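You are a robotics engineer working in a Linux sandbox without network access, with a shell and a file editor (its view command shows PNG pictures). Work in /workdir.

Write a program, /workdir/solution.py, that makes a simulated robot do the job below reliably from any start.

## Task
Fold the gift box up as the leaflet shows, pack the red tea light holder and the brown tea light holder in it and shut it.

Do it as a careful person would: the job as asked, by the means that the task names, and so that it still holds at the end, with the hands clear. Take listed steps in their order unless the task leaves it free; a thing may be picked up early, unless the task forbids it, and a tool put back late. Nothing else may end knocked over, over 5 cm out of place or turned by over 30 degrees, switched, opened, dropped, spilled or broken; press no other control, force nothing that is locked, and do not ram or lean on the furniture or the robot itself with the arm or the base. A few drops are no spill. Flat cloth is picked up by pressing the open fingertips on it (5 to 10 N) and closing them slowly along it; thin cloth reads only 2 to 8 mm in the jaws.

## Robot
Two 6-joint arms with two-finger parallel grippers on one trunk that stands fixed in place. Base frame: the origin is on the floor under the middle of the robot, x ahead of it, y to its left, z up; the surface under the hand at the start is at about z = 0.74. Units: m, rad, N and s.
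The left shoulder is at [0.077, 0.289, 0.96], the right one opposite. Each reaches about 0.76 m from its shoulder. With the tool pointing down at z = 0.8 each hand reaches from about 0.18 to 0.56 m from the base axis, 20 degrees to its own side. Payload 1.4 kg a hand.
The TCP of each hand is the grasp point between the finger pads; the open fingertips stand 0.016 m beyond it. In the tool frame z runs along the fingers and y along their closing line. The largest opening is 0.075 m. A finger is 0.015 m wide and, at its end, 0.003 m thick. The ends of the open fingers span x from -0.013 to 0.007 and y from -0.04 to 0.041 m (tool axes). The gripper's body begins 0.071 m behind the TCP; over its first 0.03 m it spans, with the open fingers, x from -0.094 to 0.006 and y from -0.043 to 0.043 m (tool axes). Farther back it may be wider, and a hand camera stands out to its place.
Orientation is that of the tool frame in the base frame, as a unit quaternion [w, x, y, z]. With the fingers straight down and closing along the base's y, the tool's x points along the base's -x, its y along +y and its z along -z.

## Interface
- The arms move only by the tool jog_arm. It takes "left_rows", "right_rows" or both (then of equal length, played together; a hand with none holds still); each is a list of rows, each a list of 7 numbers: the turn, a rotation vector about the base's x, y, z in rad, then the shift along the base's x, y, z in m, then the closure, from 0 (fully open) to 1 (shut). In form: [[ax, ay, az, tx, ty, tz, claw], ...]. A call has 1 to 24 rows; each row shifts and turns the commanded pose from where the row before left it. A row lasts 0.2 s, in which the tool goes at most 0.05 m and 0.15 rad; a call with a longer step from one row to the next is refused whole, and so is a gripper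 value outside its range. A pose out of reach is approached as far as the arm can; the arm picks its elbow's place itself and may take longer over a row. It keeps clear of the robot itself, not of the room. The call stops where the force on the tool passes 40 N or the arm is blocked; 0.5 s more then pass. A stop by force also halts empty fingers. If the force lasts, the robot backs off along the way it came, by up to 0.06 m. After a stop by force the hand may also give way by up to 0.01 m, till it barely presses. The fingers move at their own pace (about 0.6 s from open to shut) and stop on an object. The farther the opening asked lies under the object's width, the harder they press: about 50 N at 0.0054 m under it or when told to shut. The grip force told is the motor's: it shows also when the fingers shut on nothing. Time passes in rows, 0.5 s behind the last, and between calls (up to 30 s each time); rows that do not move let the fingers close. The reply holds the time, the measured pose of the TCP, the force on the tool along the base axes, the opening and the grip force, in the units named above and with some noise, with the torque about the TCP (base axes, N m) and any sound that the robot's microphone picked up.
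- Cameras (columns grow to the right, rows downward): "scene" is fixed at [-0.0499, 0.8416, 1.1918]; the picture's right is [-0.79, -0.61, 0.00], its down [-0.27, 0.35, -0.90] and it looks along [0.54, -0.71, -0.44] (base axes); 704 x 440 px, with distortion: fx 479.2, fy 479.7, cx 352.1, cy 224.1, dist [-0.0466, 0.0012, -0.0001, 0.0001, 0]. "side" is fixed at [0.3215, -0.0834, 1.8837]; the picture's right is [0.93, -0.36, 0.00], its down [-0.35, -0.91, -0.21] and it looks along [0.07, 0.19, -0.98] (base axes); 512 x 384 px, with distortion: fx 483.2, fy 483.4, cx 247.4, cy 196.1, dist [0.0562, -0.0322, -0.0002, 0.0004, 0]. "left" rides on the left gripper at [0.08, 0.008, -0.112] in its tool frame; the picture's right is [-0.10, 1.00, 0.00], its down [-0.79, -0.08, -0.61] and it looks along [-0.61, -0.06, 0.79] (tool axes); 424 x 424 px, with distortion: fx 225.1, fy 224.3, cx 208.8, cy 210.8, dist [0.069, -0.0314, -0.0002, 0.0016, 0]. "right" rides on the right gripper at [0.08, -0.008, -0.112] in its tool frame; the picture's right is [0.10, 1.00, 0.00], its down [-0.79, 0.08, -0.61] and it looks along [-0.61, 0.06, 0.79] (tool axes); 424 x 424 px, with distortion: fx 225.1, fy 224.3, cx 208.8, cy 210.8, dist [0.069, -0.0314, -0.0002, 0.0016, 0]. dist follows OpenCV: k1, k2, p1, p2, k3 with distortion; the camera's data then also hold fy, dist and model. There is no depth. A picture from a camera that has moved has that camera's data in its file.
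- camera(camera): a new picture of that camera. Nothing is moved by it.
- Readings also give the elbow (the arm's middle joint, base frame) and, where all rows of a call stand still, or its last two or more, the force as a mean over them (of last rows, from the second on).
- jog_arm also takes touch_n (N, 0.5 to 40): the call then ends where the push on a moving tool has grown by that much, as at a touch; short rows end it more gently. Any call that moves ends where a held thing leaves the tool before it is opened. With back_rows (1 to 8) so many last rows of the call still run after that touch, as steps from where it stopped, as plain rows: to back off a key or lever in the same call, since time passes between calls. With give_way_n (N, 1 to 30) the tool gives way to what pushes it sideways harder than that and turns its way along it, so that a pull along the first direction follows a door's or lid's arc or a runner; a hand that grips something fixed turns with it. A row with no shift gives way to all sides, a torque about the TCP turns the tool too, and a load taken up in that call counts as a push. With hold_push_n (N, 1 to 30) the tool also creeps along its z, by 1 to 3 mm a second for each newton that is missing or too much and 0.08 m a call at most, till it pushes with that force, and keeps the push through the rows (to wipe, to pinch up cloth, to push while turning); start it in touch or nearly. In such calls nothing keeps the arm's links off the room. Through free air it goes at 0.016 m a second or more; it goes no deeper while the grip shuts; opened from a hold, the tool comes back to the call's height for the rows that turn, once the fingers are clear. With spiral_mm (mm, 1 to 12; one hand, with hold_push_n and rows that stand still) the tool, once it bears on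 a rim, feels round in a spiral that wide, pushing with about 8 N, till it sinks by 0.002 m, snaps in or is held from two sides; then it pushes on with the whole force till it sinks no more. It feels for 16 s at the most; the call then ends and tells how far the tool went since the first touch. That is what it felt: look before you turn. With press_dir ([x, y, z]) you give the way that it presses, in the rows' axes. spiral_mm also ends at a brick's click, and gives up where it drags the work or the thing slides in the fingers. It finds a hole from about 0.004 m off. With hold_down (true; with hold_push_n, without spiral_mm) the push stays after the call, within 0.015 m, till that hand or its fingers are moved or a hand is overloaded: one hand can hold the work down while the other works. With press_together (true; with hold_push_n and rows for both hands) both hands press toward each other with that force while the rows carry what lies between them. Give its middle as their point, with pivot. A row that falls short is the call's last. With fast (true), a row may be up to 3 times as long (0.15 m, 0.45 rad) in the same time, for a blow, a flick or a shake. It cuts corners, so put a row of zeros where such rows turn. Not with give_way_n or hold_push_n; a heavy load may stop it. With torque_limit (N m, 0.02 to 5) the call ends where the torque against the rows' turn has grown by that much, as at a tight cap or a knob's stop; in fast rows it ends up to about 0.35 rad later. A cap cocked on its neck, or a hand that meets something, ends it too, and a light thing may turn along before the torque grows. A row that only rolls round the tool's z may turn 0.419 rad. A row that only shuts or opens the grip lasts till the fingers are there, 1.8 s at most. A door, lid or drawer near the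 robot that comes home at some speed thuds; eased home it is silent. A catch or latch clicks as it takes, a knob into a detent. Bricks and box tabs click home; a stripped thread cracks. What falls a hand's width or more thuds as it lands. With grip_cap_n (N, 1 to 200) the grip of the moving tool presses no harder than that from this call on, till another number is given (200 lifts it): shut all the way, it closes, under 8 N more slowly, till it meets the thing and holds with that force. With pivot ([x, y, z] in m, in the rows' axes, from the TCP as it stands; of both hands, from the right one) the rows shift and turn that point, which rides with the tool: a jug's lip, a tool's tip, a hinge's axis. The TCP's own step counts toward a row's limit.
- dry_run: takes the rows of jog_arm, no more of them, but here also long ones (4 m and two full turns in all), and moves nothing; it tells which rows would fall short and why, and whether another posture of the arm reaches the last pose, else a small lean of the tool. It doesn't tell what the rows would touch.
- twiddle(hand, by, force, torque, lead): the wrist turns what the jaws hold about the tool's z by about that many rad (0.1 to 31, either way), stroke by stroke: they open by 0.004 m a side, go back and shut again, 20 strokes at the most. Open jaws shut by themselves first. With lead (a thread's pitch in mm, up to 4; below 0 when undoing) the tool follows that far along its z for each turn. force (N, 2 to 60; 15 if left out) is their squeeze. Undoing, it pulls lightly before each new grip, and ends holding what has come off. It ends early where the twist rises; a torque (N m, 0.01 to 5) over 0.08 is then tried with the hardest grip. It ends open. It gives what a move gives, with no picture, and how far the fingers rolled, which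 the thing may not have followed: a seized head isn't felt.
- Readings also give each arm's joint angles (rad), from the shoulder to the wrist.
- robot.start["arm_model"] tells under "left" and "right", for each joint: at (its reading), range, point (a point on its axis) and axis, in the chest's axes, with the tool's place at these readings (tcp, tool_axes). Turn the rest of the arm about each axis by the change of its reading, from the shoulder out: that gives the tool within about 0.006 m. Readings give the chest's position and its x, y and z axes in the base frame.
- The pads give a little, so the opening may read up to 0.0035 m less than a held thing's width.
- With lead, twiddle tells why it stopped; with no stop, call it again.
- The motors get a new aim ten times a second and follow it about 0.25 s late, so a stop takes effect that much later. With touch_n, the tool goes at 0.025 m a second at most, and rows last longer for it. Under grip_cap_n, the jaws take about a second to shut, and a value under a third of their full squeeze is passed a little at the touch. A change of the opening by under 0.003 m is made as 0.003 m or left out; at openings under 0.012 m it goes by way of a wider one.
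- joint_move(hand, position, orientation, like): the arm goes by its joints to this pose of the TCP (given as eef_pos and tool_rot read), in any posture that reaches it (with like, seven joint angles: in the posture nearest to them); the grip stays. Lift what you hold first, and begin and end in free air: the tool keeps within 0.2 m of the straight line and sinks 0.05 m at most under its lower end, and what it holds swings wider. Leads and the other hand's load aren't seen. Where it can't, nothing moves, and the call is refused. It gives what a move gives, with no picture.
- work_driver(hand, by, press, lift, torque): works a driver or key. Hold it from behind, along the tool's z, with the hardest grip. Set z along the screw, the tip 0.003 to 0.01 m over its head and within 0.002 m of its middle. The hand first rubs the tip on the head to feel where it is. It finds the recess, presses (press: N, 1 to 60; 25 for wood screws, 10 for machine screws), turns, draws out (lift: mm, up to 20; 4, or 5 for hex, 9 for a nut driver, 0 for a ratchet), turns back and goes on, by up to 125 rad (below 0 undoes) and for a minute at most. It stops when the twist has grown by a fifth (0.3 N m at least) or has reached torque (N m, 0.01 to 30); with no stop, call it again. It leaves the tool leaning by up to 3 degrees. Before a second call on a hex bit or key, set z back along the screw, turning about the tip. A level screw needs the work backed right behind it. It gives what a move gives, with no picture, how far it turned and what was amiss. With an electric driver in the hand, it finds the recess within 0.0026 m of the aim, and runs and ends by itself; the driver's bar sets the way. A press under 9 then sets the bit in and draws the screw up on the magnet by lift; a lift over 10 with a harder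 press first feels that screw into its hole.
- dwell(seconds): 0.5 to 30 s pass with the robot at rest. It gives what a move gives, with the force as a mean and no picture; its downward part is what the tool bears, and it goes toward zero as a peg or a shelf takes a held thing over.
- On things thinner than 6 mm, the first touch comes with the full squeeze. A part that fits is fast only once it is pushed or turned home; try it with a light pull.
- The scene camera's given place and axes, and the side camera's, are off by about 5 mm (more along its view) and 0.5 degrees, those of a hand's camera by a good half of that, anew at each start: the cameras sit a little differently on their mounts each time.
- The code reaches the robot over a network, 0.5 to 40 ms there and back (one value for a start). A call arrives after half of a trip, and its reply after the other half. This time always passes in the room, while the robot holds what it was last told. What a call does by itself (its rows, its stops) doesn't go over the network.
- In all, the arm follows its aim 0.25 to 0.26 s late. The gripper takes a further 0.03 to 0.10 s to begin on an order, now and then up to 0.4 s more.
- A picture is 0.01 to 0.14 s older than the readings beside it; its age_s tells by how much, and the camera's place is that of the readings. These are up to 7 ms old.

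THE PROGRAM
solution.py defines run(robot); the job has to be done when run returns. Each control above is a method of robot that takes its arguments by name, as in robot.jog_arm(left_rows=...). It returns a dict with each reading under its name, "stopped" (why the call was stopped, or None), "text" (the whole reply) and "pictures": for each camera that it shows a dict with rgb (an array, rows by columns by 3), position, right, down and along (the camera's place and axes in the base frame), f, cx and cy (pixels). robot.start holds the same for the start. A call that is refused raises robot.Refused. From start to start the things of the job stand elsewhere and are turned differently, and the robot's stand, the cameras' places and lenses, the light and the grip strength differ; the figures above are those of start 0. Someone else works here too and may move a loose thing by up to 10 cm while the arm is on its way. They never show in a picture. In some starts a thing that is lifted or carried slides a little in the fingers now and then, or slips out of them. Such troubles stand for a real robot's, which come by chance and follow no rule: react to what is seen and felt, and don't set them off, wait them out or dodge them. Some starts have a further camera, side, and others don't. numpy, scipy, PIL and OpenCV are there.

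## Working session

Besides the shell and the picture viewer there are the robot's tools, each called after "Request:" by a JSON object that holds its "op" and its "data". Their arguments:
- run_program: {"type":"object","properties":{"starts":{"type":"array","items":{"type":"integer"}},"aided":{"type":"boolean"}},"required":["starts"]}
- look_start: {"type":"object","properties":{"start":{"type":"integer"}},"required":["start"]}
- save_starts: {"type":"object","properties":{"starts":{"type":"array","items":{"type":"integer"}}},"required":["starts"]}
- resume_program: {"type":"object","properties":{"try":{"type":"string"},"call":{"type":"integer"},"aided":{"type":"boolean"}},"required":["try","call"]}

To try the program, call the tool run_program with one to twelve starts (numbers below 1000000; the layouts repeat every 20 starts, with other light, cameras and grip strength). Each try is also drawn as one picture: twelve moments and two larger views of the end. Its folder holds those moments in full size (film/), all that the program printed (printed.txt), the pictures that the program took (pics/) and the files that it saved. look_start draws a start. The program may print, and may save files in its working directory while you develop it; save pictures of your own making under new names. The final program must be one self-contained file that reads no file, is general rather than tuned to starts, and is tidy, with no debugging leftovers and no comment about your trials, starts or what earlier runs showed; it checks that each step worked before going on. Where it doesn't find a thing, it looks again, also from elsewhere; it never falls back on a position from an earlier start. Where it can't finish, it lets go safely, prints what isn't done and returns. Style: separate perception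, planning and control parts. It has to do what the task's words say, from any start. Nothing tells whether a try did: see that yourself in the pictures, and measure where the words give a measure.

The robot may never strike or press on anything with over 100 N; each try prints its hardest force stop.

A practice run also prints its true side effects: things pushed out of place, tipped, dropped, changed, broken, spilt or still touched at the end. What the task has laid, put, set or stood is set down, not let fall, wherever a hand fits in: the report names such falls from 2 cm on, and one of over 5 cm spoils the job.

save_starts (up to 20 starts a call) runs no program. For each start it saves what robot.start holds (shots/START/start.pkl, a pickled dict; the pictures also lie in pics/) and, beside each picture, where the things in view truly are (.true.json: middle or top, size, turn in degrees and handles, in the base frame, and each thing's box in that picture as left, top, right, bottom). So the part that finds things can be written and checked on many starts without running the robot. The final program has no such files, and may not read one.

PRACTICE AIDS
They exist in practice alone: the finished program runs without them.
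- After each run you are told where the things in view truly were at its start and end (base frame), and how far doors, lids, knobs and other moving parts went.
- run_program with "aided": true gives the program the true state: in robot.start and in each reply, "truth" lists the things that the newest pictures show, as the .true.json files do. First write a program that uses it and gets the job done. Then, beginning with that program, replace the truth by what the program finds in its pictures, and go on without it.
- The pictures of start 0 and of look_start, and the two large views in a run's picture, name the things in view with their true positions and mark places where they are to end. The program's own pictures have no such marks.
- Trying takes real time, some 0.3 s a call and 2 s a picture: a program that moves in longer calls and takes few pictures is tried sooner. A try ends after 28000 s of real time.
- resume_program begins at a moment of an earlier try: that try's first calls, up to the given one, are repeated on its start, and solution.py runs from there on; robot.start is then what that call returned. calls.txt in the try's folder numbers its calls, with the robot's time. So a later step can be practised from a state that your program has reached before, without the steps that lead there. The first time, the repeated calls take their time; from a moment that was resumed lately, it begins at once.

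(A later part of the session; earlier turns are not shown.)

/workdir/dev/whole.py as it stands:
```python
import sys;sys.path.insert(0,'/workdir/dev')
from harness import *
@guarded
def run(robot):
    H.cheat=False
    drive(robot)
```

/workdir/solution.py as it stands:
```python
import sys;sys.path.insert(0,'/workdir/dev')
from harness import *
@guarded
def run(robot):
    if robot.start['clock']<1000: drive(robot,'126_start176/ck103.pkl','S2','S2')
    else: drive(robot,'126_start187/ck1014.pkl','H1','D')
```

```bash
cd /workdir && cut -c1-170 runs/132_start187/out.txt | sed 's/the commanded pose is now the measured one//' | grep -v " look \| gape \| down \| push \| press " | tail -40
```

```text
1017 slide right Pinch(name='near side', flip=1, pitch=0, along=0) [312.  98.] -15.0 1.9 | l [-150.5   52.   189.9] F[0 0 0] f11 w75 g0 | RB88? RW95 B44 D7 R90? I86 T94 P
1031 carry right 0.3 Grasp(foot=array([ 175.7, -165.1,  740. ]), yaw=120, pitch=27, slanted=True) Grasp(foot=array([255., -95., 740.]), yaw=90, pitch=27, slanted=False) |
1035 holder [ 0.8 -0.5  0. ] | r [ -33.2 -253.8   88.5] F[0 0 0] f5 w75 g0 | RB88? RW95? B44? D7? R90? I86 T94 P64? F89 LW91? LB88? L90? LF90 RF90
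1037 holder [-0.7  0.8  0. ] | r [ -48.9 -271.    43.5] F[0 0 0] f3 w75 g0 | RB88? RW95? B44? D7? R90? I86 T94 P64? F89 LW91? LB88? L90? LF90 RF90
1040 gripped | r [ -60.7 -278.4   10.7] F[-1 -1 -4] f4 w56 g26 | RB88? RW95? B44? D7? R90? I86 T94 P64? F89 LW91? LB88? L90? LF90 RF90
1046 set | r [  -3.2 -194.8   10.1] F[ 0  0 -5] f6 w56 g26 | RB88? RW95? B44? D7? R90 I86 T94 P64? F89 LW91? LB88? L90 LF90 RF90
1049 carry right 1.0 Grasp(foot=array([250. , -96.1, 740. ]), yaw=30, pitch=0, slanted=False) Grasp(foot=array([275.8, 107.2, 743. ]), yaw=45, pitch=0, slanted=False) | r
1054 holder [-2.   1.2  0. ] | r [  -9.2 -199.2   88.3] F[0 0 0] f1 w75 g0 | RB88? RW95? B44? D7? R90 I86 T94 P64? F89 LW91? LB88? L90 LF90 RF90
1057 holder [-1.5  1.7  0. ] | r [ -10.9 -198.1   43.3] F[0 0 0] f2 w75 g0 | RB88? RW95? B44? D7? R90 I86 T94 P64? F89 LW91? LB88? L90 LF90 RF90
1060 gripped | r [ -16.2 -200.4    5.7] F[0 0 2] f2 w56 g26 | RB88? RW95? B44? D7? R90 I86 T94 P64? F89 LW91? LB88? L90 LF90 RF90
1066 set | r [-39.5   1.3  12.1] F[ 0  1 -5] f6 w56 g26 | RB88 RW95? B44 D7? R90 I86 T94 P64? F89 LW91 LB88 L90 LF90 RF90
1070 === MARK H1 t 2858 RB88 RW95 B43 D7 R90 I86 T94 P64 F89 LW91 LB88 L90 LF90 RF90 (333, 88, 0, -17.0, 0)
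1072 carry right 0.9 Grasp(foot=array([ 402.4, -300.6,  740. ]), yaw=345, pitch=0, slanted=False) Grasp(foot=array([349.4,  88.7, 743. ]), yaw=255, pitch=0, slanted=False
1080 holder [-1.   2.7  0. ] | r [ 189.4 -358.2   89.1] F[0 0 0] f2 w73 g0 | RB88? RW95? B43? D7? R90? I86? T94? P64 F89? LW91? LB88? L90? LF90? RF90?
1083 holder [-0.1  3.5  0. ] | r [ 187.3 -358.3   42.4] F[0 0 0] f1 w73 g0 | RB88? RW95? B43? D7? R90? I86? T94? P64 F89? LW91? LB88? L90? LF90? RF90?
1087 gripped | r [ 181.7 -354.7    4. ] F[0 0 3] f2 w55 g26 | RB88? RW95? B43? D7? R90? I86? T94? P64 F89? LW91? LB88? L90? LF90? RF90?
1096 set | r [35.7  1.7 11.4] F[ 0  0 -4] f7 w55 g26 | RB88 RW95 B43 D7? R90 I86 T94 P64? F89 LW91? LB88 L90 LF90 RF90
1101 === MARK H2 t 2926 RB88 RW95 B43 D7 R90 I86 T94 P64 F89 LW91 LB88 L90 LF90 RF90 (333, 88, 0, -17.0, 0)
1101 plan left 0.7 Straddle(flip=1, pitch=-12, along=30, roll=-32) Tuck(flip=1, pitch=0, along=-25, roll=40) | l [ 32.7   3.7 191.8] F[0 0 0] f8 w75 g0 | RB88 RW95 B43 D7
1117 backed l[-38  37  70] F[ 0  0 -2] f4 w60 r[  1 -80  37] F[0 0 1] f2 w0 RW95? B90 D68 P64 LW91 (325, 90, 0, -6.0, 0)
1147 held l[-39  66 101] F[0 0 0] f2 w75 r[  6 -42  50] F[ 0 -1  0] f2 w0 RW94 B87 D93 P86 LW91? (326, 89, 0, -5.0, 0)
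1158 === MARK D t 3045 RB89 RW94 B87 D93 R90 I86 T94 P86 F89 LW91 LB89 L90 LF90 RF90 (326, 89, 0, -5.0, 0)
wall 137 MB 339 clock 3045.0 n 1159
```

```bash
cd /workdir && cp dev/whole.py solution.py && cp -r src src_133
```

```text
(no output)
```

Request:
{"op": "run_program", "data": {"starts": [190,191,192,193,194,195,196,197,198,199,202,207], "aided": true}}

```text
start 190: the program ran to its end; ended at 2345 s after 897 calls; force stops 2, the hardest at 40 N; side effects: none; picture: runs/133_start190/film.png
truly, at the start (base frame, m): gift box middle [0.28, 0.261, 0.741], turned 2.0 degrees; tea light holder middle [0.249, -0.044, 0.749], turned -63.0 degrees; gift box inside top [0.28, 0.263, 0.743], turned 2.0 degrees; tea light holder middle [0.464, -0.034, 0.749], turned 18.0 degrees; pepper mill leaflet middle [0.533, -0.408, 0.887], turned -90.0 degrees; mill foot middle [0.405, -0.408, 0.827], turned -90.0 degrees; gift box back wall middle [0.277, 0.367, 0.741], turned to -0.0 degrees (shut 90.0, open 0.0); mill knob middle [0.355, -0.288, 0.75], turned -90.0 degrees; gift box right back ear middle [0.388, 0.369, 0.741], turned to 0.0 degrees (shut 90.0, open 0.0); gift box lid middle [0.275, 0.467, 0.741], turned to 0.0 degrees (shut 90.0, open 0.0); gift box right lid wing middle [0.375, 0.473, 0.741], turned to 0.0 degrees (shut 90.0, open 0.0); gift box left back ear middle [0.167, 0.363, 0.741], turned to 0.0 degrees (shut 90.0, open 0.0); gift box right side middle [0.391, 0.264, 0.741], turned to 0.0 degrees (shut 90.0, open 0.0); mill collar middle [0.255, -0.288, 0.748], turned -90.0 degrees; gift box left lid wing middle [0.174, 0.468, 0.741], turned to 0.0 degrees (shut 90.0, open 0.0); gift box leaflet middle [0.533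, 0.252, 0.887], turned -90.0 degrees
truly, at the end (base frame, m): gift box middle [0.352, 0.094, 0.741], turned -1.0 degrees; tea light holder middle [0.316, 0.092, 0.752], turned -35.0 degrees; gift box inside top [0.352, 0.096, 0.743], turned -1.0 degrees; tea light holder middle [0.399, 0.099, 0.752], turned -23.0 degrees; gift box lid middle [0.352, 0.099, 0.786], turned to 92.4 degrees (shut 90.0, open 0.0); gift box left lid wing middle [0.271, 0.098, 0.768], turned to 93.6 degrees (shut 90.0, open 0.0); gift box left side middle [0.265, 0.095, 0.766], turned to 89.4 degrees (shut 90.0, open 0.0); gift box wall top middle [0.351, 0.016, 0.789], turned to 91.0 degrees (shut 90.0, open 0.0); gift box back wall middle [0.353, 0.176, 0.766], turned to 90.0 degrees (shut 90.0, open 0.0); gift box left back ear middle [0.293, 0.173, 0.766], turned to 89.6 degrees (shut 90.0, open 0.0); gift box inner wall middle [0.351, 0.019, 0.766], turned to 88.2 degrees (shut 90.0, open 0.0); gift box lid flap middle [0.351, 0.023, 0.763], turned to 87.7 degrees (shut 90.0, open 0.0); gift box right back ear middle [0.412, 0.172, 0.766], turned to 89.6 degrees (shut 90.0, open 0.0); gift box left front ear middle [0.294, 0.016, 0.766], turned to 89.6 degrees (shut 90.0, open 0.0); gift box right lid wing middle [0.432, 0.096, 0.768], turned to 96.8 degrees (shut 90.0, open 0.0); gift box front wall middle [0.351, 0.012, 0.766], turned to 89.4 degrees (shut 90.0, open 0.0)
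truly, parts that move: gift box back wall turns from 90 (shut) to 0 (open) degrees: -0 at the start, -0.7 to 90.5 on the way, 90 at the end; gift box right back ear turns from 90 (shut) to 0 (open) degrees: 0 at the start, -25.8 to 147.4 on the way, 89.6 at the end; gift box lid turns from 90 (shut) to 0 (open) degrees: 0 at the start, -0.9 to 92.4 on the way, 92.4 at the end; gift box right lid wing turns from 90 (shut) to 0 (open) degrees: 0 at the start, 0 to 162.9 on the way, 96.8 at the end; gift box left back ear turns from 90 (shut) to 0 (open) degrees: 0 at the start, -18.7 to 147.5 on the way, 89.6 at the end; gift box right side turns from 90 (shut) to 0 (open) degrees: 0 at the start, 0 to 146.8 on the way, 89.4 at the end; gift box left lid wing turns from 90 (shut) to 0 (open) degrees: 0 at the start, 0 to 156.4 on the way, 93.6 at the end; gift box left side turns from 90 (shut) to 0 (open) degrees: 0 at the start, 0 to 142.7 on the way, 89.4 at the end

start 191: the program ran to its end; ended at 1651 s after 658 calls; force stops 0; side effects: none; picture: runs/133_start191/film.png
truly, at the start (base frame, m): gift box middle [0.389, 0.175, 0.741], turned 4.0 degrees; tea light holder middle [0.292, -0.126, 0.749], turned 93.0 degrees; gift box inside top [0.389, 0.177, 0.743], turned 4.0 degrees; tea light holder middle [0.441, -0.125, 0.749], turned 115.0 degrees; gift box back wall middle [0.382, 0.281, 0.741], turned to -0.0 degrees (shut 90.0, open 0.0); gift box left back ear middle [0.272, 0.273, 0.741], turned to 0.0 degrees (shut 90.0, open 0.0); gift box left side middle [0.279, 0.168, 0.741], turned to 0.0 degrees (shut 90.0, open 0.0); gift box lid middle [0.375, 0.381, 0.741], turned to 0.0 degrees (shut 90.0, open 0.0); gift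 box right back ear middle [0.492, 0.288, 0.741], turned to 0.0 degrees (shut 90.0, open 0.0); gift box right side middle [0.5, 0.183, 0.741], turned to 0.0 degrees (shut 90.0, open 0.0); gift box left lid wing middle [0.274, 0.377, 0.741], turned to 0.0 degrees (shut 90.0, open 0.0); maple band middle [0.325, -0.243, 0.746], turned -90.0 degrees; gift box right lid wing middle [0.475, 0.391, 0.741], turned to 0.0 degrees (shut 90.0, open 0.0); gift box leaflet middle [0.627, 0.223, 0.887], turned -87.0 degrees; mill head middle [0.435, -0.243, 0.759], turned -90.0 degrees; gift box inner wall middle [0.4, 0.016, 0.741], turned to 0.0 degrees (shut 90.0, open 0.0)
truly, at the end (base frame, m): gift box middle [0.311, 0.198, 0.742], turned -31.0 degrees; tea light holder middle [0.292, -0.126, 0.749], turned 93.0 degrees; gift box inside top [0.312, 0.2, 0.743], turned -31.0 degrees; tea light holder middle [0.441, -0.125, 0.749], turned 115.0 degrees; gift box right front ear middle [0.341, 0.056, 0.763], turned to -2.9 degrees (shut 90.0, open 0.0); gift box inner wall middle [0.23, 0.062, 0.75], turned to 0.0 degrees (shut 90.0, open 0.0); gift box wall top middle [0.243, 0.084, 0.743], turned to 16.3 degrees (shut 90.0, open 0.0); gift box front wall middle [0.257, 0.107, 0.742], turned to 0.1 degrees (shut 90.0, open 0.0); gift box left front ear middle [0.218, 0.158, 0.767], turned to 81.1 degrees (shut 90.0, open 0.0); gift box right side middle [0.395, 0.149, 0.763], turned to 64.7 degrees (shut 90.0, open 0.0); pyramid post middle [0.39, 0.592, 0.8], turned -90.0 degrees; turned tree middle [0.295, 0.627, 0.765], turned -90.0 degrees; gift box left side middle [0.236, 0.243, 0.766], turned to 86.0 degrees (shut 90.0, open 0.0); gift box left lid wing middle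 [0.332, 0.43, 0.742], turned to 0.6 degrees (shut 90.0, open 0.0); pyramid post middle [0.39, 0.652, 0.8], turned -90.0 degrees; gift box left back ear middle [0.286, 0.335, 0.765], turned to -8.1 degrees (shut 90.0, open 0.0)
truly, parts that move: gift box back wall turns from 90 (shut) to 0 (open) degrees: -0 at the start, -0.8 to 3 on the way, -0.1 at the end; gift box left back ear turns from 90 (shut) to 0 (open) degrees: 0 at the start, -24.3 to 0.1 on the way, -8.1 at the end; gift box left side turns from 90 (shut) to 0 (open) degrees: 0 at the start, 0 to 144.8 on the way, 86 at the end; gift box lid turns from 90 (shut) to 0 (open) degrees: 0 at the start, -0.6 to 0.6 on the way, 0.1 at the end; gift box right back ear turns from 90 (shut) to 0 (open) degrees: 0 at the start, -27.9 to 0.4 on the way, -7.8 at the end; gift box right side turns from 90 (shut) to 0 (open) degrees: 0 at the start, 0 to 148.1 on the way, 64.7 at the end; gift box left lid wing turns from 90 (shut) to 0 (open) degrees: 0 at the start, 0 to 0.6 on the way, 0.6 at the end; gift box right lid wing turns from 90 (shut) to 0 (open) degrees: 0 at the start, 0 to 0.7 on the way, 0.6 at the end

start 192: the program ran to its end; ended at 2153 s after 819 calls; force stops 0; side effects: none; picture: runs/133_start192/film.png
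truly, at the start (base frame, m): gift box middle [0.321, -0.036, 0.741], turned -5.0 degrees; tea light holder middle [0.281, -0.3, 0.749], turned -21.0 degrees; gift box inside top [0.321, -0.035, 0.743], turned -5.0 degrees; tea light holder middle [0.558, -0.246, 0.749], turned -75.0 degrees; gift box back wall middle [0.329, 0.069, 0.741], turned to -0.0 degrees (shut 90.0, open 0.0); gift box left side middle [0.211, -0.028, 0.741], turned to 0.0 degrees (shut 90.0, open 0.0); gift box left back ear middle [0.219, 0.077, 0.741], turned to 0.0 degrees (shut 90.0, open 0.0); maple band middle [0.275, -0.393, 0.746], turned -90.0 degrees; mill head middle [0.385, -0.393, 0.759], turned -90.0 degrees; gift box front wall middle [0.313, -0.142, 0.741], turned to -0.0 degrees (shut 90.0, open 0.0); gift box right side middle [0.431, -0.045, 0.741], turned to 0.0 degrees (shut 90.0, open 0.0); gift box left front ear middle [0.202, -0.135, 0.741], turned to -0.0 degrees (shut 90.0, open 0.0); gift box lid middle [0.337, 0.169, 0.741], turned to 0.0 degrees (shut 90.0, open 0.0); gift box right back ear middle [0.439, 0.06, 0.741], turned to 0.0 degrees (shut 90.0, open 0.0); gift box left lid wing middle [0.238, 0.18, 0.741], turned to 0.0 degrees (shut 90.0, open 0.0); mill collar middle [0.305, -0.488, 0.748], turned -90.0 degrees
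truly, at the end (base frame, m): gift box middle [0.37, -0.039, 0.741], turned 0.0 degrees; tea light holder middle [0.333, -0.035, 0.752], turned -154.0 degrees; gift box inside top [0.37, -0.037, 0.743], turned 0.0 degrees; tea light holder middle [0.409, -0.035, 0.752], turned -119.0 degrees; gift box left back ear middle [0.31, 0.04, 0.766], turned to 89.5 degrees (shut 90.0, open 0.0); gift box back wall middle [0.37, 0.043, 0.766], turned to 88.7 degrees (shut 90.0, open 0.0); gift box lid middle [0.37, -0.033, 0.786], turned to 93.7 degrees (shut 90.0, open 0.0); gift box left lid wing middle [0.288, -0.035, 0.768], turned to 91.6 degrees (shut 90.0, open 0.0); gift box left side middle [0.283, -0.039, 0.766], turned to 89.6 degrees (shut 90.0, open 0.0); gift box right back ear middle [0.43, 0.04, 0.766], turned to 89.5 degrees (shut 90.0, open 0.0); mill collar middle [0.305, -0.488, 0.748], turned -90.0 degrees; gift box wall top middle [0.37, -0.117, 0.789], turned to 92.2 degrees (shut 90.0, open 0.0); gift box left front ear middle [0.312, -0.117, 0.766], turned to 89.6 degrees (shut 90.0, open 0.0); gift box right side middle [0.457, -0.039, 0.766], turned to 89.5 degrees (shut 90.0, open 0.0); gift box lid flap middle [0.37, -0.109, 0.763], turned to 86.2 degrees (shut 90.0, open 0.0); gift box inner wall middle [0.37, -0.113, 0.766], turned to 87.0 degrees (shut 90.0, open 0.0)
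truly, parts that move: gift box back wall turns from 90 (shut) to 0 (open) degrees: -0 at the start, -0.6 to 90.5 on the way, 88.7 at the end; gift box left side turns from 90 (shut) to 0 (open) degrees: 0 at the start, 0 to 142.4 on the way, 89.6 at the end; gift box left back ear turns from 90 (shut) to 0 (open) degrees: 0 at the start, -17.9 to 147.2 on the way, 89.5 at the end; gift box front wall turns from 90 (shut) to 0 (open) degrees: -0 at the start, -0.2 to 90.6 on the way, 89.4 at the end; gift box right side turns from 90 (shut) to 0 (open) degrees: 0 at the start, 0 to 154.5 on the way, 89.5 at the end; gift box left front ear turns from 90 (shut) to 0 (open) degrees: -0 at the start, -18 to 138.8 on the way, 89.6 at the end; gift box lid turns from 90 (shut) to 0 (open) degrees: 0 at the start, -0.7 to 93.7 on the way, 93.7 at the end; gift box right back ear turns from 90 (shut) to 0 (open) degrees: 0 at the start, -58.5 to 147.9 on the way, 89.5 at the end

start 193: the program ran to its end; ended at 2594 s after 1037 calls; force stops 0; side effects: none; picture: runs/133_start193/film.png
truly, at the start (base frame, m): gift box middle [0.236, 0.131, 0.741], turned 2.0 degrees; tea light holder middle [0.283, -0.149, 0.749], turned -130.0 degrees; gift box inside top [0.236, 0.132, 0.743], turned 2.0 degrees; tea light holder middle [0.451, -0.105, 0.749], turned -72.0 degrees; gift box leaflet middle [0.532, 0.202, 0.887], turned -90.0 degrees; gift box right side middle [0.346, 0.135, 0.741], turned to 0.0 degrees (shut 90.0, open 0.0); gift box right back ear middle [0.342, 0.24, 0.741], turned to 0.0 degrees (shut 90.0, open 0.0); gift box right front ear middle [0.35, 0.027, 0.741], turned to -0.0 degrees (shut 90.0, open 0.0); gift box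 back wall middle [0.232, 0.236, 0.741], turned to -0.0 degrees (shut 90.0, open 0.0); gift box right lid wing middle [0.328, 0.344, 0.741], turned to 0.0 degrees (shut 90.0, open 0.0); mill head middle [0.335, -0.243, 0.759], turned -90.0 degrees; gift box front wall middle [0.24, 0.025, 0.741], turned to -0.0 degrees (shut 90.0, open 0.0); gift box wall top middle [0.241, -0.002, 0.741], turned to -0.0 degrees (shut 90.0, open 0.0); gift box inner wall middle [0.242, -0.029, 0.741], turned to 0.0 degrees (shut 90.0, open 0.0); maple band middle [0.225, -0.243, 0.746], turned -90.0 degrees; gift box lid middle [0.228, 0.337, 0.741], turned to 0.0 degrees (shut 90.0, open 0.0)
truly, at the end (base frame, m): gift box middle [0.353, 0.094, 0.741], turned -1.0 degrees; tea light holder middle [0.318, 0.091, 0.752], turned 111.0 degrees; gift box inside top [0.353, 0.095, 0.743], turned -1.0 degrees; tea light holder middle [0.393, 0.079, 0.752], turned -57.0 degrees; gift box back wall middle [0.354, 0.175, 0.766], turned to 89.7 degrees (shut 90.0, open 0.0); gift box right back ear middle [0.414, 0.172, 0.766], turned to 89.6 degrees (shut 90.0, open 0.0); gift box leaflet middle [0.532, 0.202, 0.887], turned -90.0 degrees; gift box left back ear middle [0.294, 0.173, 0.766], turned to 89.6 degrees (shut 90.0, open 0.0); gift box lid middle [0.353, 0.099, 0.786], turned to 92.8 degrees (shut 90.0, open 0.0); gift box right lid wing middle [0.434, 0.096, 0.768], turned to 93.6 degrees (shut 90.0, open 0.0); gift box right side middle [0.44, 0.093, 0.766], turned to 89.5 degrees (shut 90.0, open 0.0); gift box left lid wing middle [0.272, 0.097, 0.768], turned to 91.8 degrees (shut 90.0, open 0.0); gift box left side middle [0.266, 0.095, 0.766], turned to 89.5 degrees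 (shut 90.0, open 0.0); gift box wall top middle [0.352, 0.015, 0.79], turned to 89.7 degrees (shut 90.0, open 0.0); gift box lid flap middle [0.353, 0.023, 0.763], turned to 87.3 degrees (shut 90.0, open 0.0); gift box inner wall middle [0.352, 0.019, 0.766], turned to 89.4 degrees (shut 90.0, open 0.0)
truly, parts that move: gift box right side turns from 90 (shut) to 0 (open) degrees: 0 at the start, 0 to 146.7 on the way, 89.5 at the end; gift box right back ear turns from 90 (shut) to 0 (open) degrees: 0 at the start, -28 to 147.6 on the way, 89.6 at the end; gift box right front ear turns from 90 (shut) to 0 (open) degrees: -0 at the start, -28 to 138.9 on the way, 89.6 at the end; gift box back wall turns from 90 (shut) to 0 (open) degrees: -0 at the start, -1 to 90.5 on the way, 89.7 at the end; gift box right lid wing turns from 90 (shut) to 0 (open) degrees: 0 at the start, 0 to 157 on the way, 93.6 at the end; gift box front wall turns from 90 (shut) to 0 (open) degrees: -0 at the start, -0.2 to 90.8 on the way, 89.4 at the end; gift box wall top turns from 90 (shut) to 0 (open) degrees: -0 at the start, -0.1 to 107.4 on the way, 89.7 at the end; gift box inner wall turns from 90 (shut) to 0 (open) degrees: 0 at the start, 0 to 108.4 on the way, 89.4 at the end

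start 194: the program ran to its end; ended at 2370 s after 903 calls; force stops 0; side effects: none; picture: runs/133_start194/film.png
truly, at the start (base frame, m): gift box middle [0.378, 0.092, 0.741], turned -14.0 degrees; tea light holder middle [0.598, -0.157, 0.749], turned -108.0 degrees; gift box inside top [0.378, 0.094, 0.743], turned -14.0 degrees; tea light holder middle [0.385, -0.172, 0.749], turned -91.0 degrees; gift box left side middle [0.27, 0.118, 0.741], turned to 0.0 degrees (shut 90.0, open 0.0); gift box left back ear middle [0.295, 0.22, 0.741], turned to 0.0 degrees (shut 90.0, open 0.0); gift box back wall middle [0.402, 0.195, 0.741], turned to -0.0 degrees (shut 90.0, open 0.0); gift box left front ear middle [0.245, 0.013, 0.741], turned to -0.0 degrees (shut 90.0, open 0.0); gift box front wall middle [0.353, -0.011, 0.741], turned to -0.0 degrees (shut 90.0, open 0.0); mill collar middle [0.355, -0.388, 0.748], turned -90.0 degrees; gift box wall top middle [0.346, -0.038, 0.741], turned to -0.0 degrees (shut 90.0, open 0.0); gift box right side middle [0.485, 0.066, 0.741], turned to 0.0 degrees (shut 90.0, open 0.0); gift box inner wall middle [0.34, -0.064, 0.741], turned to 0.0 degrees (shut 90.0, open 0.0); gift box left lid wing middle [0.329, 0.319, 0.741], turned to 0.0 degrees (shut 90.0, open 0.0); gift box right back ear middle [0.51, 0.168, 0.741], turned to 0.0 degrees (shut 90.0, open 0.0); gift box lid middle [0.426, 0.292, 0.741], turned to 0.0 degrees (shut 90.0, open 0.0)
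truly, at the end (base frame, m): gift box middle [0.344, -0.07, 0.741], turned -4.0 degrees; tea light holder middle [0.382, -0.084, 0.752], turned 113.0 degrees; gift box inside top [0.344, -0.068, 0.743], turned -4.0 degrees; tea light holder middle [0.3, -0.061, 0.752], turned -38.0 degrees; gift box back wall middle [0.35, 0.012, 0.766], turned to 87.5 degrees (shut 90.0, open 0.0); gift box lid middle [0.345, -0.063, 0.786], turned to 94.9 degrees (shut 90.0, open 0.0); gift box right back ear middle [0.409, 0.004, 0.766], turned to 89.4 degrees (shut 90.0, open 0.0); gift box left back ear middle [0.29, 0.013, 0.766], turned to 89.4 degrees (shut 90.0, open 0.0); gift box right lid wing middle [0.425, -0.071, 0.768], turned to 94.4 degrees (shut 90.0, open 0.0); gift box right side middle [0.43, -0.076, 0.766], turned to 89.7 degrees (shut 90.0, open 0.0); gift box left lid wing middle [0.264, -0.059, 0.768], turned to 95.4 degrees (shut 90.0, open 0.0); gift box left side middle [0.258, -0.064, 0.766], turned to 89.7 degrees (shut 90.0, open 0.0); gift box wall top middle [0.338, -0.148, 0.789], turned to 94.3 degrees (shut 90.0, open 0.0); gift box lid flap middle [0.339, -0.14, 0.763], turned to 84.2 degrees (shut 90.0, open 0.0); gift box inner wall middle [0.339, -0.145, 0.765], turned to 85.2 degrees (shut 90.0, open 0.0); gift box front wall middle [0.338, -0.152, 0.766], turned to 89.4 degrees (shut 90.0, open 0.0)
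truly, parts that move: gift box left side turns from 90 (shut) to 0 (open) degrees: 0 at the start, 0 to 145.7 on the way, 89.7 at the end; gift box left back ear turns from 90 (shut) to 0 (open) degrees: 0 at the start, -26.9 to 147.1 on the way, 89.4 at the end; gift box back wall turns from 90 (shut) to 0 (open) degrees: -0 at the start, -1.8 to 90.5 on the way, 87.5 at the end; gift box left front ear turns from 90 (shut) to 0 (open) degrees: -0 at the start, -26.9 to 139.2 on the way, 89.6 at the end; gift box front wall turns from 90 (shut) to 0 (open) degrees: -0 at the start, -0.1 to 91 on the way, 89.4 at the end; gift box wall top turns from 90 (shut) to 0 (open) degrees: -0 at the start, -0.1 to 106.5 on the way, 94.3 at the end; gift box right side turns from 90 (shut) to 0 (open) degrees: 0 at the start, 0 to 146.9 on the way, 89.7 at the end; gift box inner wall turns from 90 (shut) to 0 (open) degrees: 0 at the start, -0.1 to 108.9 on the way, 85.2 at the end

start 195: the program ran to its end; ended at 2047 s after 807 calls; force stops 0; side effects: none; picture: runs/133_start195/film.png
truly, at the start (base frame, m): gift box middle [0.368, 0.016, 0.741], turned 3.0 degrees; tea light holder middle [0.296, -0.259, 0.749], turned -158.0 degrees; gift box inside top [0.368, 0.017, 0.743], turned 3.0 degrees; tea light holder middle [0.489, -0.215, 0.749], turned 74.0 degrees; pyramid post middle [0.39, 0.442, 0.8], turned -90.0 degrees; pyramid post middle [0.39, 0.502, 0.8], turned -90.0 degrees; turned tree middle [0.295, 0.477, 0.765], turned -90.0 degrees; gift box inner wall middle [0.377, -0.144, 0.741], turned to 0.0 degrees (shut 90.0, open 0.0); gift box lid flap middle [0.351, 0.317, 0.741], turned to 0.0 degrees (shut 90.0, open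 0.0); turned tree middle [0.295, 0.537, 0.765], turned -90.0 degrees; gift box wall top middle [0.376, -0.117, 0.741], turned to -0.0 degrees (shut 90.0, open 0.0); pyramid post middle [0.39, 0.562, 0.8], turned -90.0 degrees; gift box left front ear middle [0.264, -0.098, 0.741], turned to -0.0 degrees (shut 90.0, open 0.0); gift box front wall middle [0.374, -0.09, 0.741], turned to -0.0 degrees (shut 90.0, open 0.0); maple band middle [0.325, -0.393, 0.746], turned -90.0 degrees; turned tree middle [0.295, 0.597, 0.765], turned -90.0 degrees
truly, at the end (base frame, m): gift box middle [0.435, -0.157, 0.741], turned 23.0 degrees; tea light holder middle [0.399, -0.166, 0.752], turned -167.0 degrees; gift box inside top [0.434, -0.156, 0.743], turned 23.0 degrees; tea light holder middle [0.472, -0.137, 0.752], turned -174.0 degrees; gift box left back ear middle [0.35, -0.108, 0.766], turned to 89.4 degrees (shut 90.0, open 0.0); gift box back wall middle [0.403, -0.081, 0.766], turned to 87.5 degrees (shut 90.0, open 0.0); gift box lid middle [0.432, -0.151, 0.787], turned to 94.2 degrees (shut 90.0, open 0.0); gift box right back ear middle [0.46, -0.062, 0.766], turned to 89.4 degrees (shut 90.0, open 0.0); gift box left lid wing middle [0.359, -0.184, 0.769], turned to 93.2 degrees (shut 90.0, open 0.0); gift box left side middle [0.355, -0.191, 0.766], turned to 89.7 degrees (shut 90.0, open 0.0); gift box right lid wing middle [0.508, -0.122, 0.769], turned to 93.1 degrees (shut 90.0, open 0.0); turned tree middle [0.295, 0.537, 0.765], turned -90.0 degrees; turned tree middle [0.295, 0.477, 0.765], turned -90.0 degrees; gift box right side middle [0.515, -0.124, 0.766], turned to 89.7 degrees (shut 90.0, open 0.0); gift box wall top middle [0.465, -0.23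, 0.789], turned to 93.5 degrees (shut 90.0, open 0.0); turned tree middle [0.295, 0.597, 0.765], turned -90.0 degrees
truly, parts that move: gift box inner wall turns from 90 (shut) to 0 (open) degrees: 0 at the start, 0 to 108.3 on the way, 85.6 at the end; gift box lid flap turns from 90 (shut) to 0 (open) degrees: 0 at the start, 0 to 120.3 on the way, 85.5 at the end; gift box wall top turns from 90 (shut) to 0 (open) degrees: -0 at the start, -0 to 120.3 on the way, 93.5 at the end; gift box left front ear turns from 90 (shut) to 0 (open) degrees: -0 at the start, -20.4 to 138.7 on the way, 89.6 at the end; gift box front wall turns from 90 (shut) to 0 (open) degrees: -0 at the start, -0.2 to 90.9 on the way, 89.4 at the end; gift box lid turns from 90 (shut) to 0 (open) degrees: 0 at the start, -0.6 to 94.2 on the way, 94.2 at the end; gift box left lid wing turns from 90 (shut) to 0 (open) degrees: 0 at the start, 0 to 156.3 on the way, 93.2 at the end; gift box left back ear turns from 90 (shut) to 0 (open) degrees: 0 at the start, -20.4 to 145.7 on the way, 89.4 at the end

start 196: the program ran to its end; ended at 1846 s after 760 calls; force stops 0; side effects: none; picture: runs/133_start196/film.png
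truly, at the start (base frame, m): gift box middle [0.411, -0.018, 0.741], turned 19.0 degrees; tea light holder middle [0.388, -0.309, 0.749], turned 144.0 degrees; gift box inside top [0.41, -0.017, 0.743], turned 19.0 degrees; tea light holder middle [0.286, -0.263, 0.749], turned 14.0 degrees; pyramid post middle [0.39, 0.442, 0.8], turned -90.0 degrees; turned tree middle [0.295, 0.477, 0.765], turned -90.0 degrees; pyramid post middle [0.39, 0.502, 0.8], turned -90.0 degrees; gift box lid flap middle [0.314, 0.268, 0.741], turned to 0.0 degrees (shut 90.0, open 0.0); turned tree middle [0.295, 0.537, 0.765], turned -90.0 degrees; pyramid post middle [0.39, 0.562, 0.8], turned -90.0 degrees; mill collar middle [0.355, -0.488, 0.748], turned -90.0 degrees; gift box lid middle [0.345, 0.177, 0.741], turned to 0.0 degrees (shut 90.0, open 0.0); gift box right lid wing middle [0.439, 0.212, 0.741], turned to 0.0 degrees (shut 90.0, open 0.0); turned tree middle [0.295, 0.597, 0.765], turned -90.0 degrees; top cross middle [0.492, 0.492, 0.745], turned -90.0 degrees; pyramid post middle [0.39, 0.622, 0.8], turned -90.0 degrees
truly, at the end (base frame, m): gift box middle [0.315, 0.009, 0.741], turned 13.0 degrees; tea light holder middle [0.388, -0.309, 0.749], turned 144.0 degrees; gift box inside top [0.315, 0.01, 0.743], turned 13.0 degrees; tea light holder middle [0.277, -0.271, 0.749], turned 15.0 degrees; mill collar middle [0.355, -0.488, 0.748], turned -90.0 degrees; gift box right back ear middle [0.357, 0.099, 0.766], turned to 87.4 degrees (shut 90.0, open 0.0); gift box left back ear middle [0.238, 0.073, 0.767], turned to 86.8 degrees (shut 90.0, open 0.0); gift box inner wall middle [0.335, -0.08, 0.796], turned to 75.0 degrees (shut 90.0, open 0.0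); gift box right side middle [0.4, 0.028, 0.766], turned to 88.0 degrees (shut 90.0, open 0.0); gift box left side middle [0.229, -0.01, 0.766], turned to 85.8 degrees (shut 90.0, open 0.0); maple band middle [0.325, -0.393, 0.746], turned -90.0 degrees; gift box back wall middle [0.292, 0.112, 0.742], turned to 0.0 degrees (shut 90.0, open 0.0); gift box wall top middle [0.339, -0.1, 0.783], turned to 29.4 degrees (shut 90.0, open 0.0); gift box right front ear middle [0.389, -0.057, 0.767], turned to 85.8 degrees (shut 90.0, open 0.0); gift box left front ear middle [0.275, -0.083, 0.768], turned to 84.0 degrees (shut 90.0, open 0.0); gift box front wall middle [0.336, -0.086, 0.76], turned to 51.7 degrees (shut 90.0, open 0.0)
truly, parts that move: gift box lid flap turns from 90 (shut) to 0 (open) degrees: 0 at the start, 0 to 0 on the way, 0 at the end; gift box lid turns from 90 (shut) to 0 (open) degrees: 0 at the start, -0.9 to 3.6 on the way, -0 at the end; gift box right lid wing turns from 90 (shut) to 0 (open) degrees: 0 at the start, 0 to 0.3 on the way, 0.2 at the end; gift box left side turns from 90 (shut) to 0 (open) degrees: 0 at the start, 0 to 143.3 on the way, 85.8 at the end; gift box left front ear turns from 90 (shut) to 0 (open) degrees: -0 at the start, -20.3 to 139.4 on the way, 84 at the end; gift box left lid wing turns from 90 (shut) to 0 (open) degrees: 0 at the start, 0 to 0 on the way, -0 at the end; gift box left back ear turns from 90 (shut) to 0 (open) degrees: 0 at the start, -20.3 to 146.6 on the way, 86.8 at the end; gift box back wall turns from 90 (shut) to 0 (open) degrees: -0 at the start, -1.5 to 11.5 on the way, 0 at the end

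start 197: the program ran to its end; ended at 2117 s after 788 calls; force stops 0; side effects: none; picture: runs/133_start197/film.png
truly, at the start (base frame, m): gift box middle [0.377, -0.007, 0.741], turned 18.0 degrees; tea light holder middle [0.337, -0.318, 0.749], turned 89.0 degrees; gift box inside top [0.377, -0.005, 0.743], turned 18.0 degrees; tea light holder middle [0.532, -0.251, 0.749], turned -24.0 degrees; pyramid post middle [0.39, 0.442, 0.8], turned -90.0 degrees; turned tree middle [0.295, 0.477, 0.765], turned -90.0 degrees; pyramid post middle [0.39, 0.502, 0.8], turned -90.0 degrees; gift box lid flap middle [0.285, 0.281, 0.741], turned to 0.0 degrees (shut 90.0, open 0.0); turned tree middle [0.295, 0.537, 0.765], turned -90.0 degrees; pyramid post middle [0.39, 0.562, 0.8], turned -90.0 degrees; turned tree middle [0.295, 0.597, 0.765], turned -90.0 degrees; pyramid post middle [0.39, 0.622, 0.8], turned -90.0 degrees; gift box right lid wing middle [0.409, 0.223, 0.741], turned to 0.0 degrees (shut 90.0, open 0.0); gift box lid middle [0.314, 0.19, 0.741], turned to -0.0 degrees (shut 90.0, open 0.0); gift box left front ear middle [0.305, -0.143, 0.741], turned to -0.0 degrees (shut 90.0, open 0.0); top cross middle [0.492, 0.492, 0.745], turned -90.0 degrees
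truly, at the end (base frame, m): gift box middle [0.423, -0.035, 0.741], turned 0.0 degrees; tea light holder middle [0.383, -0.033, 0.752], turned -31.0 degrees; gift box inside top [0.423, -0.034, 0.743], turned 0.0 degrees; tea light holder middle [0.465, -0.033, 0.752], turned 51.0 degrees; gift box left back ear middle [0.364, 0.043, 0.766], turned to 89.5 degrees (shut 90.0, open 0.0); gift box back wall middle [0.423, 0.047, 0.766], turned to 89.3 degrees (shut 90.0, open 0.0); gift box lid middle [0.423, -0.03, 0.786], turned to 93.2 degrees (shut 90.0, open 0.0); gift box left lid wing middle [0.342, -0.032, 0.768], turned to 92.6 degrees (shut 90.0, open 0.0); gift box left side middle [0.337, -0.036, 0.766], turned to 89.6 degrees (shut 90.0, open 0.0); gift box right back ear middle [0.483, 0.043, 0.766], turned to 89.5 degrees (shut 90.0, open 0.0); gift box wall top middle [0.424, -0.114, 0.79], turned to 89.3 degrees (shut 90.0, open 0.0); gift box right lid wing middle [0.503, -0.032, 0.768], turned to 96.7 degrees (shut 90.0, open 0.0); gift box left front ear middle [0.366, -0.114, 0.766], turned to 89.6 degrees (shut 90.0, open 0.0); gift box lid flap middle [0.424, -0.106, 0.763], turned to 86.9 degrees (shut 90.0, open 0.0); gift box inner wall middle [0.424, -0.11, 0.766], turned to 89.8 degrees (shut 90.0, open 0.0); gift box right side middle [0.51, -0.035, 0.766], turned to 89.5 degrees (shut 90.0, open 0.0)
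truly, parts that move: gift box lid flap turns from 90 (shut) to 0 (open) degrees: 0 at the start, 0 to 109 on the way, 86.9 at the end; gift box right lid wing turns from 90 (shut) to 0 (open) degrees: 0 at the start, 0 to 161.7 on the way, 96.7 at the end; gift box lid turns from 90 (shut) to 0 (open) degrees: -0 at the start, -0.8 to 93.2 on the way, 93.2 at the end; gift box left front ear turns from 90 (shut) to 0 (open) degrees: -0 at the start, -33.3 to 139.2 on the way, 89.6 at the end; gift box inner wall turns from 90 (shut) to 0 (open) degrees: 0 at the start, 0 to 109.9 on the way, 89.8 at the end; gift box left side turns from 90 (shut) to 0 (open) degrees: 0 at the start, 0 to 147.8 on the way, 89.6 at the end; gift box front wall turns from 90 (shut) to 0 (open) degrees: -0 at the start, -0.2 to 90.7 on the way, 89.4 at the end; gift box wall top turns from 90 (shut) to 0 (open) degrees: -0 at the start, -0 to 111.8 on the way, 89.3 at the end

start 198: the program ran to its end; ended at 2084 s after 772 calls; force stops 1, the hardest at 40 N; side effects: none; picture: runs/133_start198/film.png
truly, at the start (base frame, m): gift box middle [0.334, 0.097, 0.741], turned 33.0 degrees; tea light holder middle [0.339, -0.146, 0.749], turned -133.0 degrees; gift box inside top [0.334, 0.098, 0.743], turned 33.0 degrees; tea light holder middle [0.245, -0.201, 0.749], turned -9.0 degrees; mill head middle [0.385, -0.343, 0.759], turned -90.0 degrees; maple band middle [0.275, -0.343, 0.746], turned -90.0 degrees; gift box left side middle [0.241, 0.037, 0.741], turned to 0.0 degrees (shut 90.0, open 0.0); gift box left back ear middle [0.185, 0.126, 0.741], turned to 0.0 degrees (shut 90.0, open 0.0); gift box left front ear middle [0.299, -0.053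, 0.741], turned to -0.0 degrees (shut 90.0, open 0.0); gift box back wall middle [0.278, 0.186, 0.741], turned to -0.0 degrees (shut 90.0, open 0.0); gift box inner wall middle [0.421, -0.038, 0.741], turned to -0.0 degrees (shut 90.0, open 0.0); mill knob middle [0.405, -0.438, 0.75], turned -90.0 degrees; mill collar middle [0.305, -0.438, 0.748], turned -90.0 degrees; gift box front wall middle [0.391, 0.007, 0.741], turned to -0.0 degrees (shut 90.0, open 0.0); gift box wall top middle [0.406, -0.016, 0.741], turned to -0.0 degrees (shut 90.0, open 0.0); gift box left lid wing middle [0.137, 0.219, 0.741], turned to 0.0 degrees (shut 90.0, open 0.0)
truly, at the end (base frame, m): gift box middle [0.384, 0.044, 0.741], turned 1.0 degrees; tea light holder middle [0.345, 0.043, 0.752], turned -132.0 degrees; gift box inside top [0.384, 0.045, 0.743], turned 1.0 degrees; gift box lid middle [0.384, 0.051, 0.786], turned to 94.9 degrees (shut 90.0, open 0.0); gift box left lid wing middle [0.303, 0.047, 0.768], turned to 91.9 degrees (shut 90.0, open 0.0); gift box wall top middle [0.386, -0.035, 0.789], turned to 93.8 degrees (shut 90.0, open 0.0); gift box left side middle [0.298, 0.042, 0.766], turned to 89.7 degrees (shut 90.0, open 0.0); gift box left back ear middle [0.323, 0.121, 0.766], turned to 89.4 degrees (shut 90.0, open 0.0); gift box back wall middle [0.383, 0.126, 0.766], turned to 87.5 degrees (shut 90.0, open 0.0); gift box lid flap middle [0.386, -0.026, 0.763], turned to 84.6 degrees (shut 90.0, open 0.0); gift box inner wall middle [0.386, -0.031, 0.765], turned to 85.4 degrees (shut 90.0, open 0.0); gift box left front ear middle [0.329, -0.036, 0.766], turned to 89.6 degrees (shut 90.0, open 0.0); gift box front wall middle [0.386, -0.038, 0.766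], turned to 89.4 degrees (shut 90.0, open 0.0); gift box right lid wing middle [0.465, 0.05, 0.768], turned to 93.8 degrees (shut 90.0, open 0.0); gift box right back ear middle [0.443, 0.123, 0.765], turned to 89.4 degrees (shut 90.0, open 0.0); gift box right side middle [0.471, 0.045, 0.766], turned to 90.0 degrees (shut 90.0, open 0.0)
truly, parts that move: gift box left side turns from 90 (shut) to 0 (open) degrees: 0 at the start, 0 to 145.5 on the way, 89.7 at the end; gift box left back ear turns from 90 (shut) to 0 (open) degrees: 0 at the start, -26.4 to 147.3 on the way, 89.4 at the end; gift box left front ear turns from 90 (shut) to 0 (open) degrees: -0 at the start, -26.4 to 139.2 on the way, 89.6 at the end; gift box back wall turns from 90 (shut) to 0 (open) degrees: -0 at the start, -0.4 to 90.5 on the way, 87.5 at the end; gift box inner wall turns from 90 (shut) to 0 (open) degrees: -0 at the start, -0 to 109.9 on the way, 85.4 at the end; gift box front wall turns from 90 (shut) to 0 (open) degrees: -0 at the start, -0.1 to 90.7 on the way, 89.4 at the end; gift box wall top turns from 90 (shut) to 0 (open) degrees: -0 at the start, -0.1 to 110.6 on the way, 93.8 at the end; gift box left lid wing turns from 90 (shut) to 0 (open) degrees: 0 at the start, 0 to 153.7 on the way, 91.9 at the end

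start 199: the program ran to its end; ended at 2215 s after 843 calls; force stops 0; side effects: none; picture: runs/133_start199/film.png
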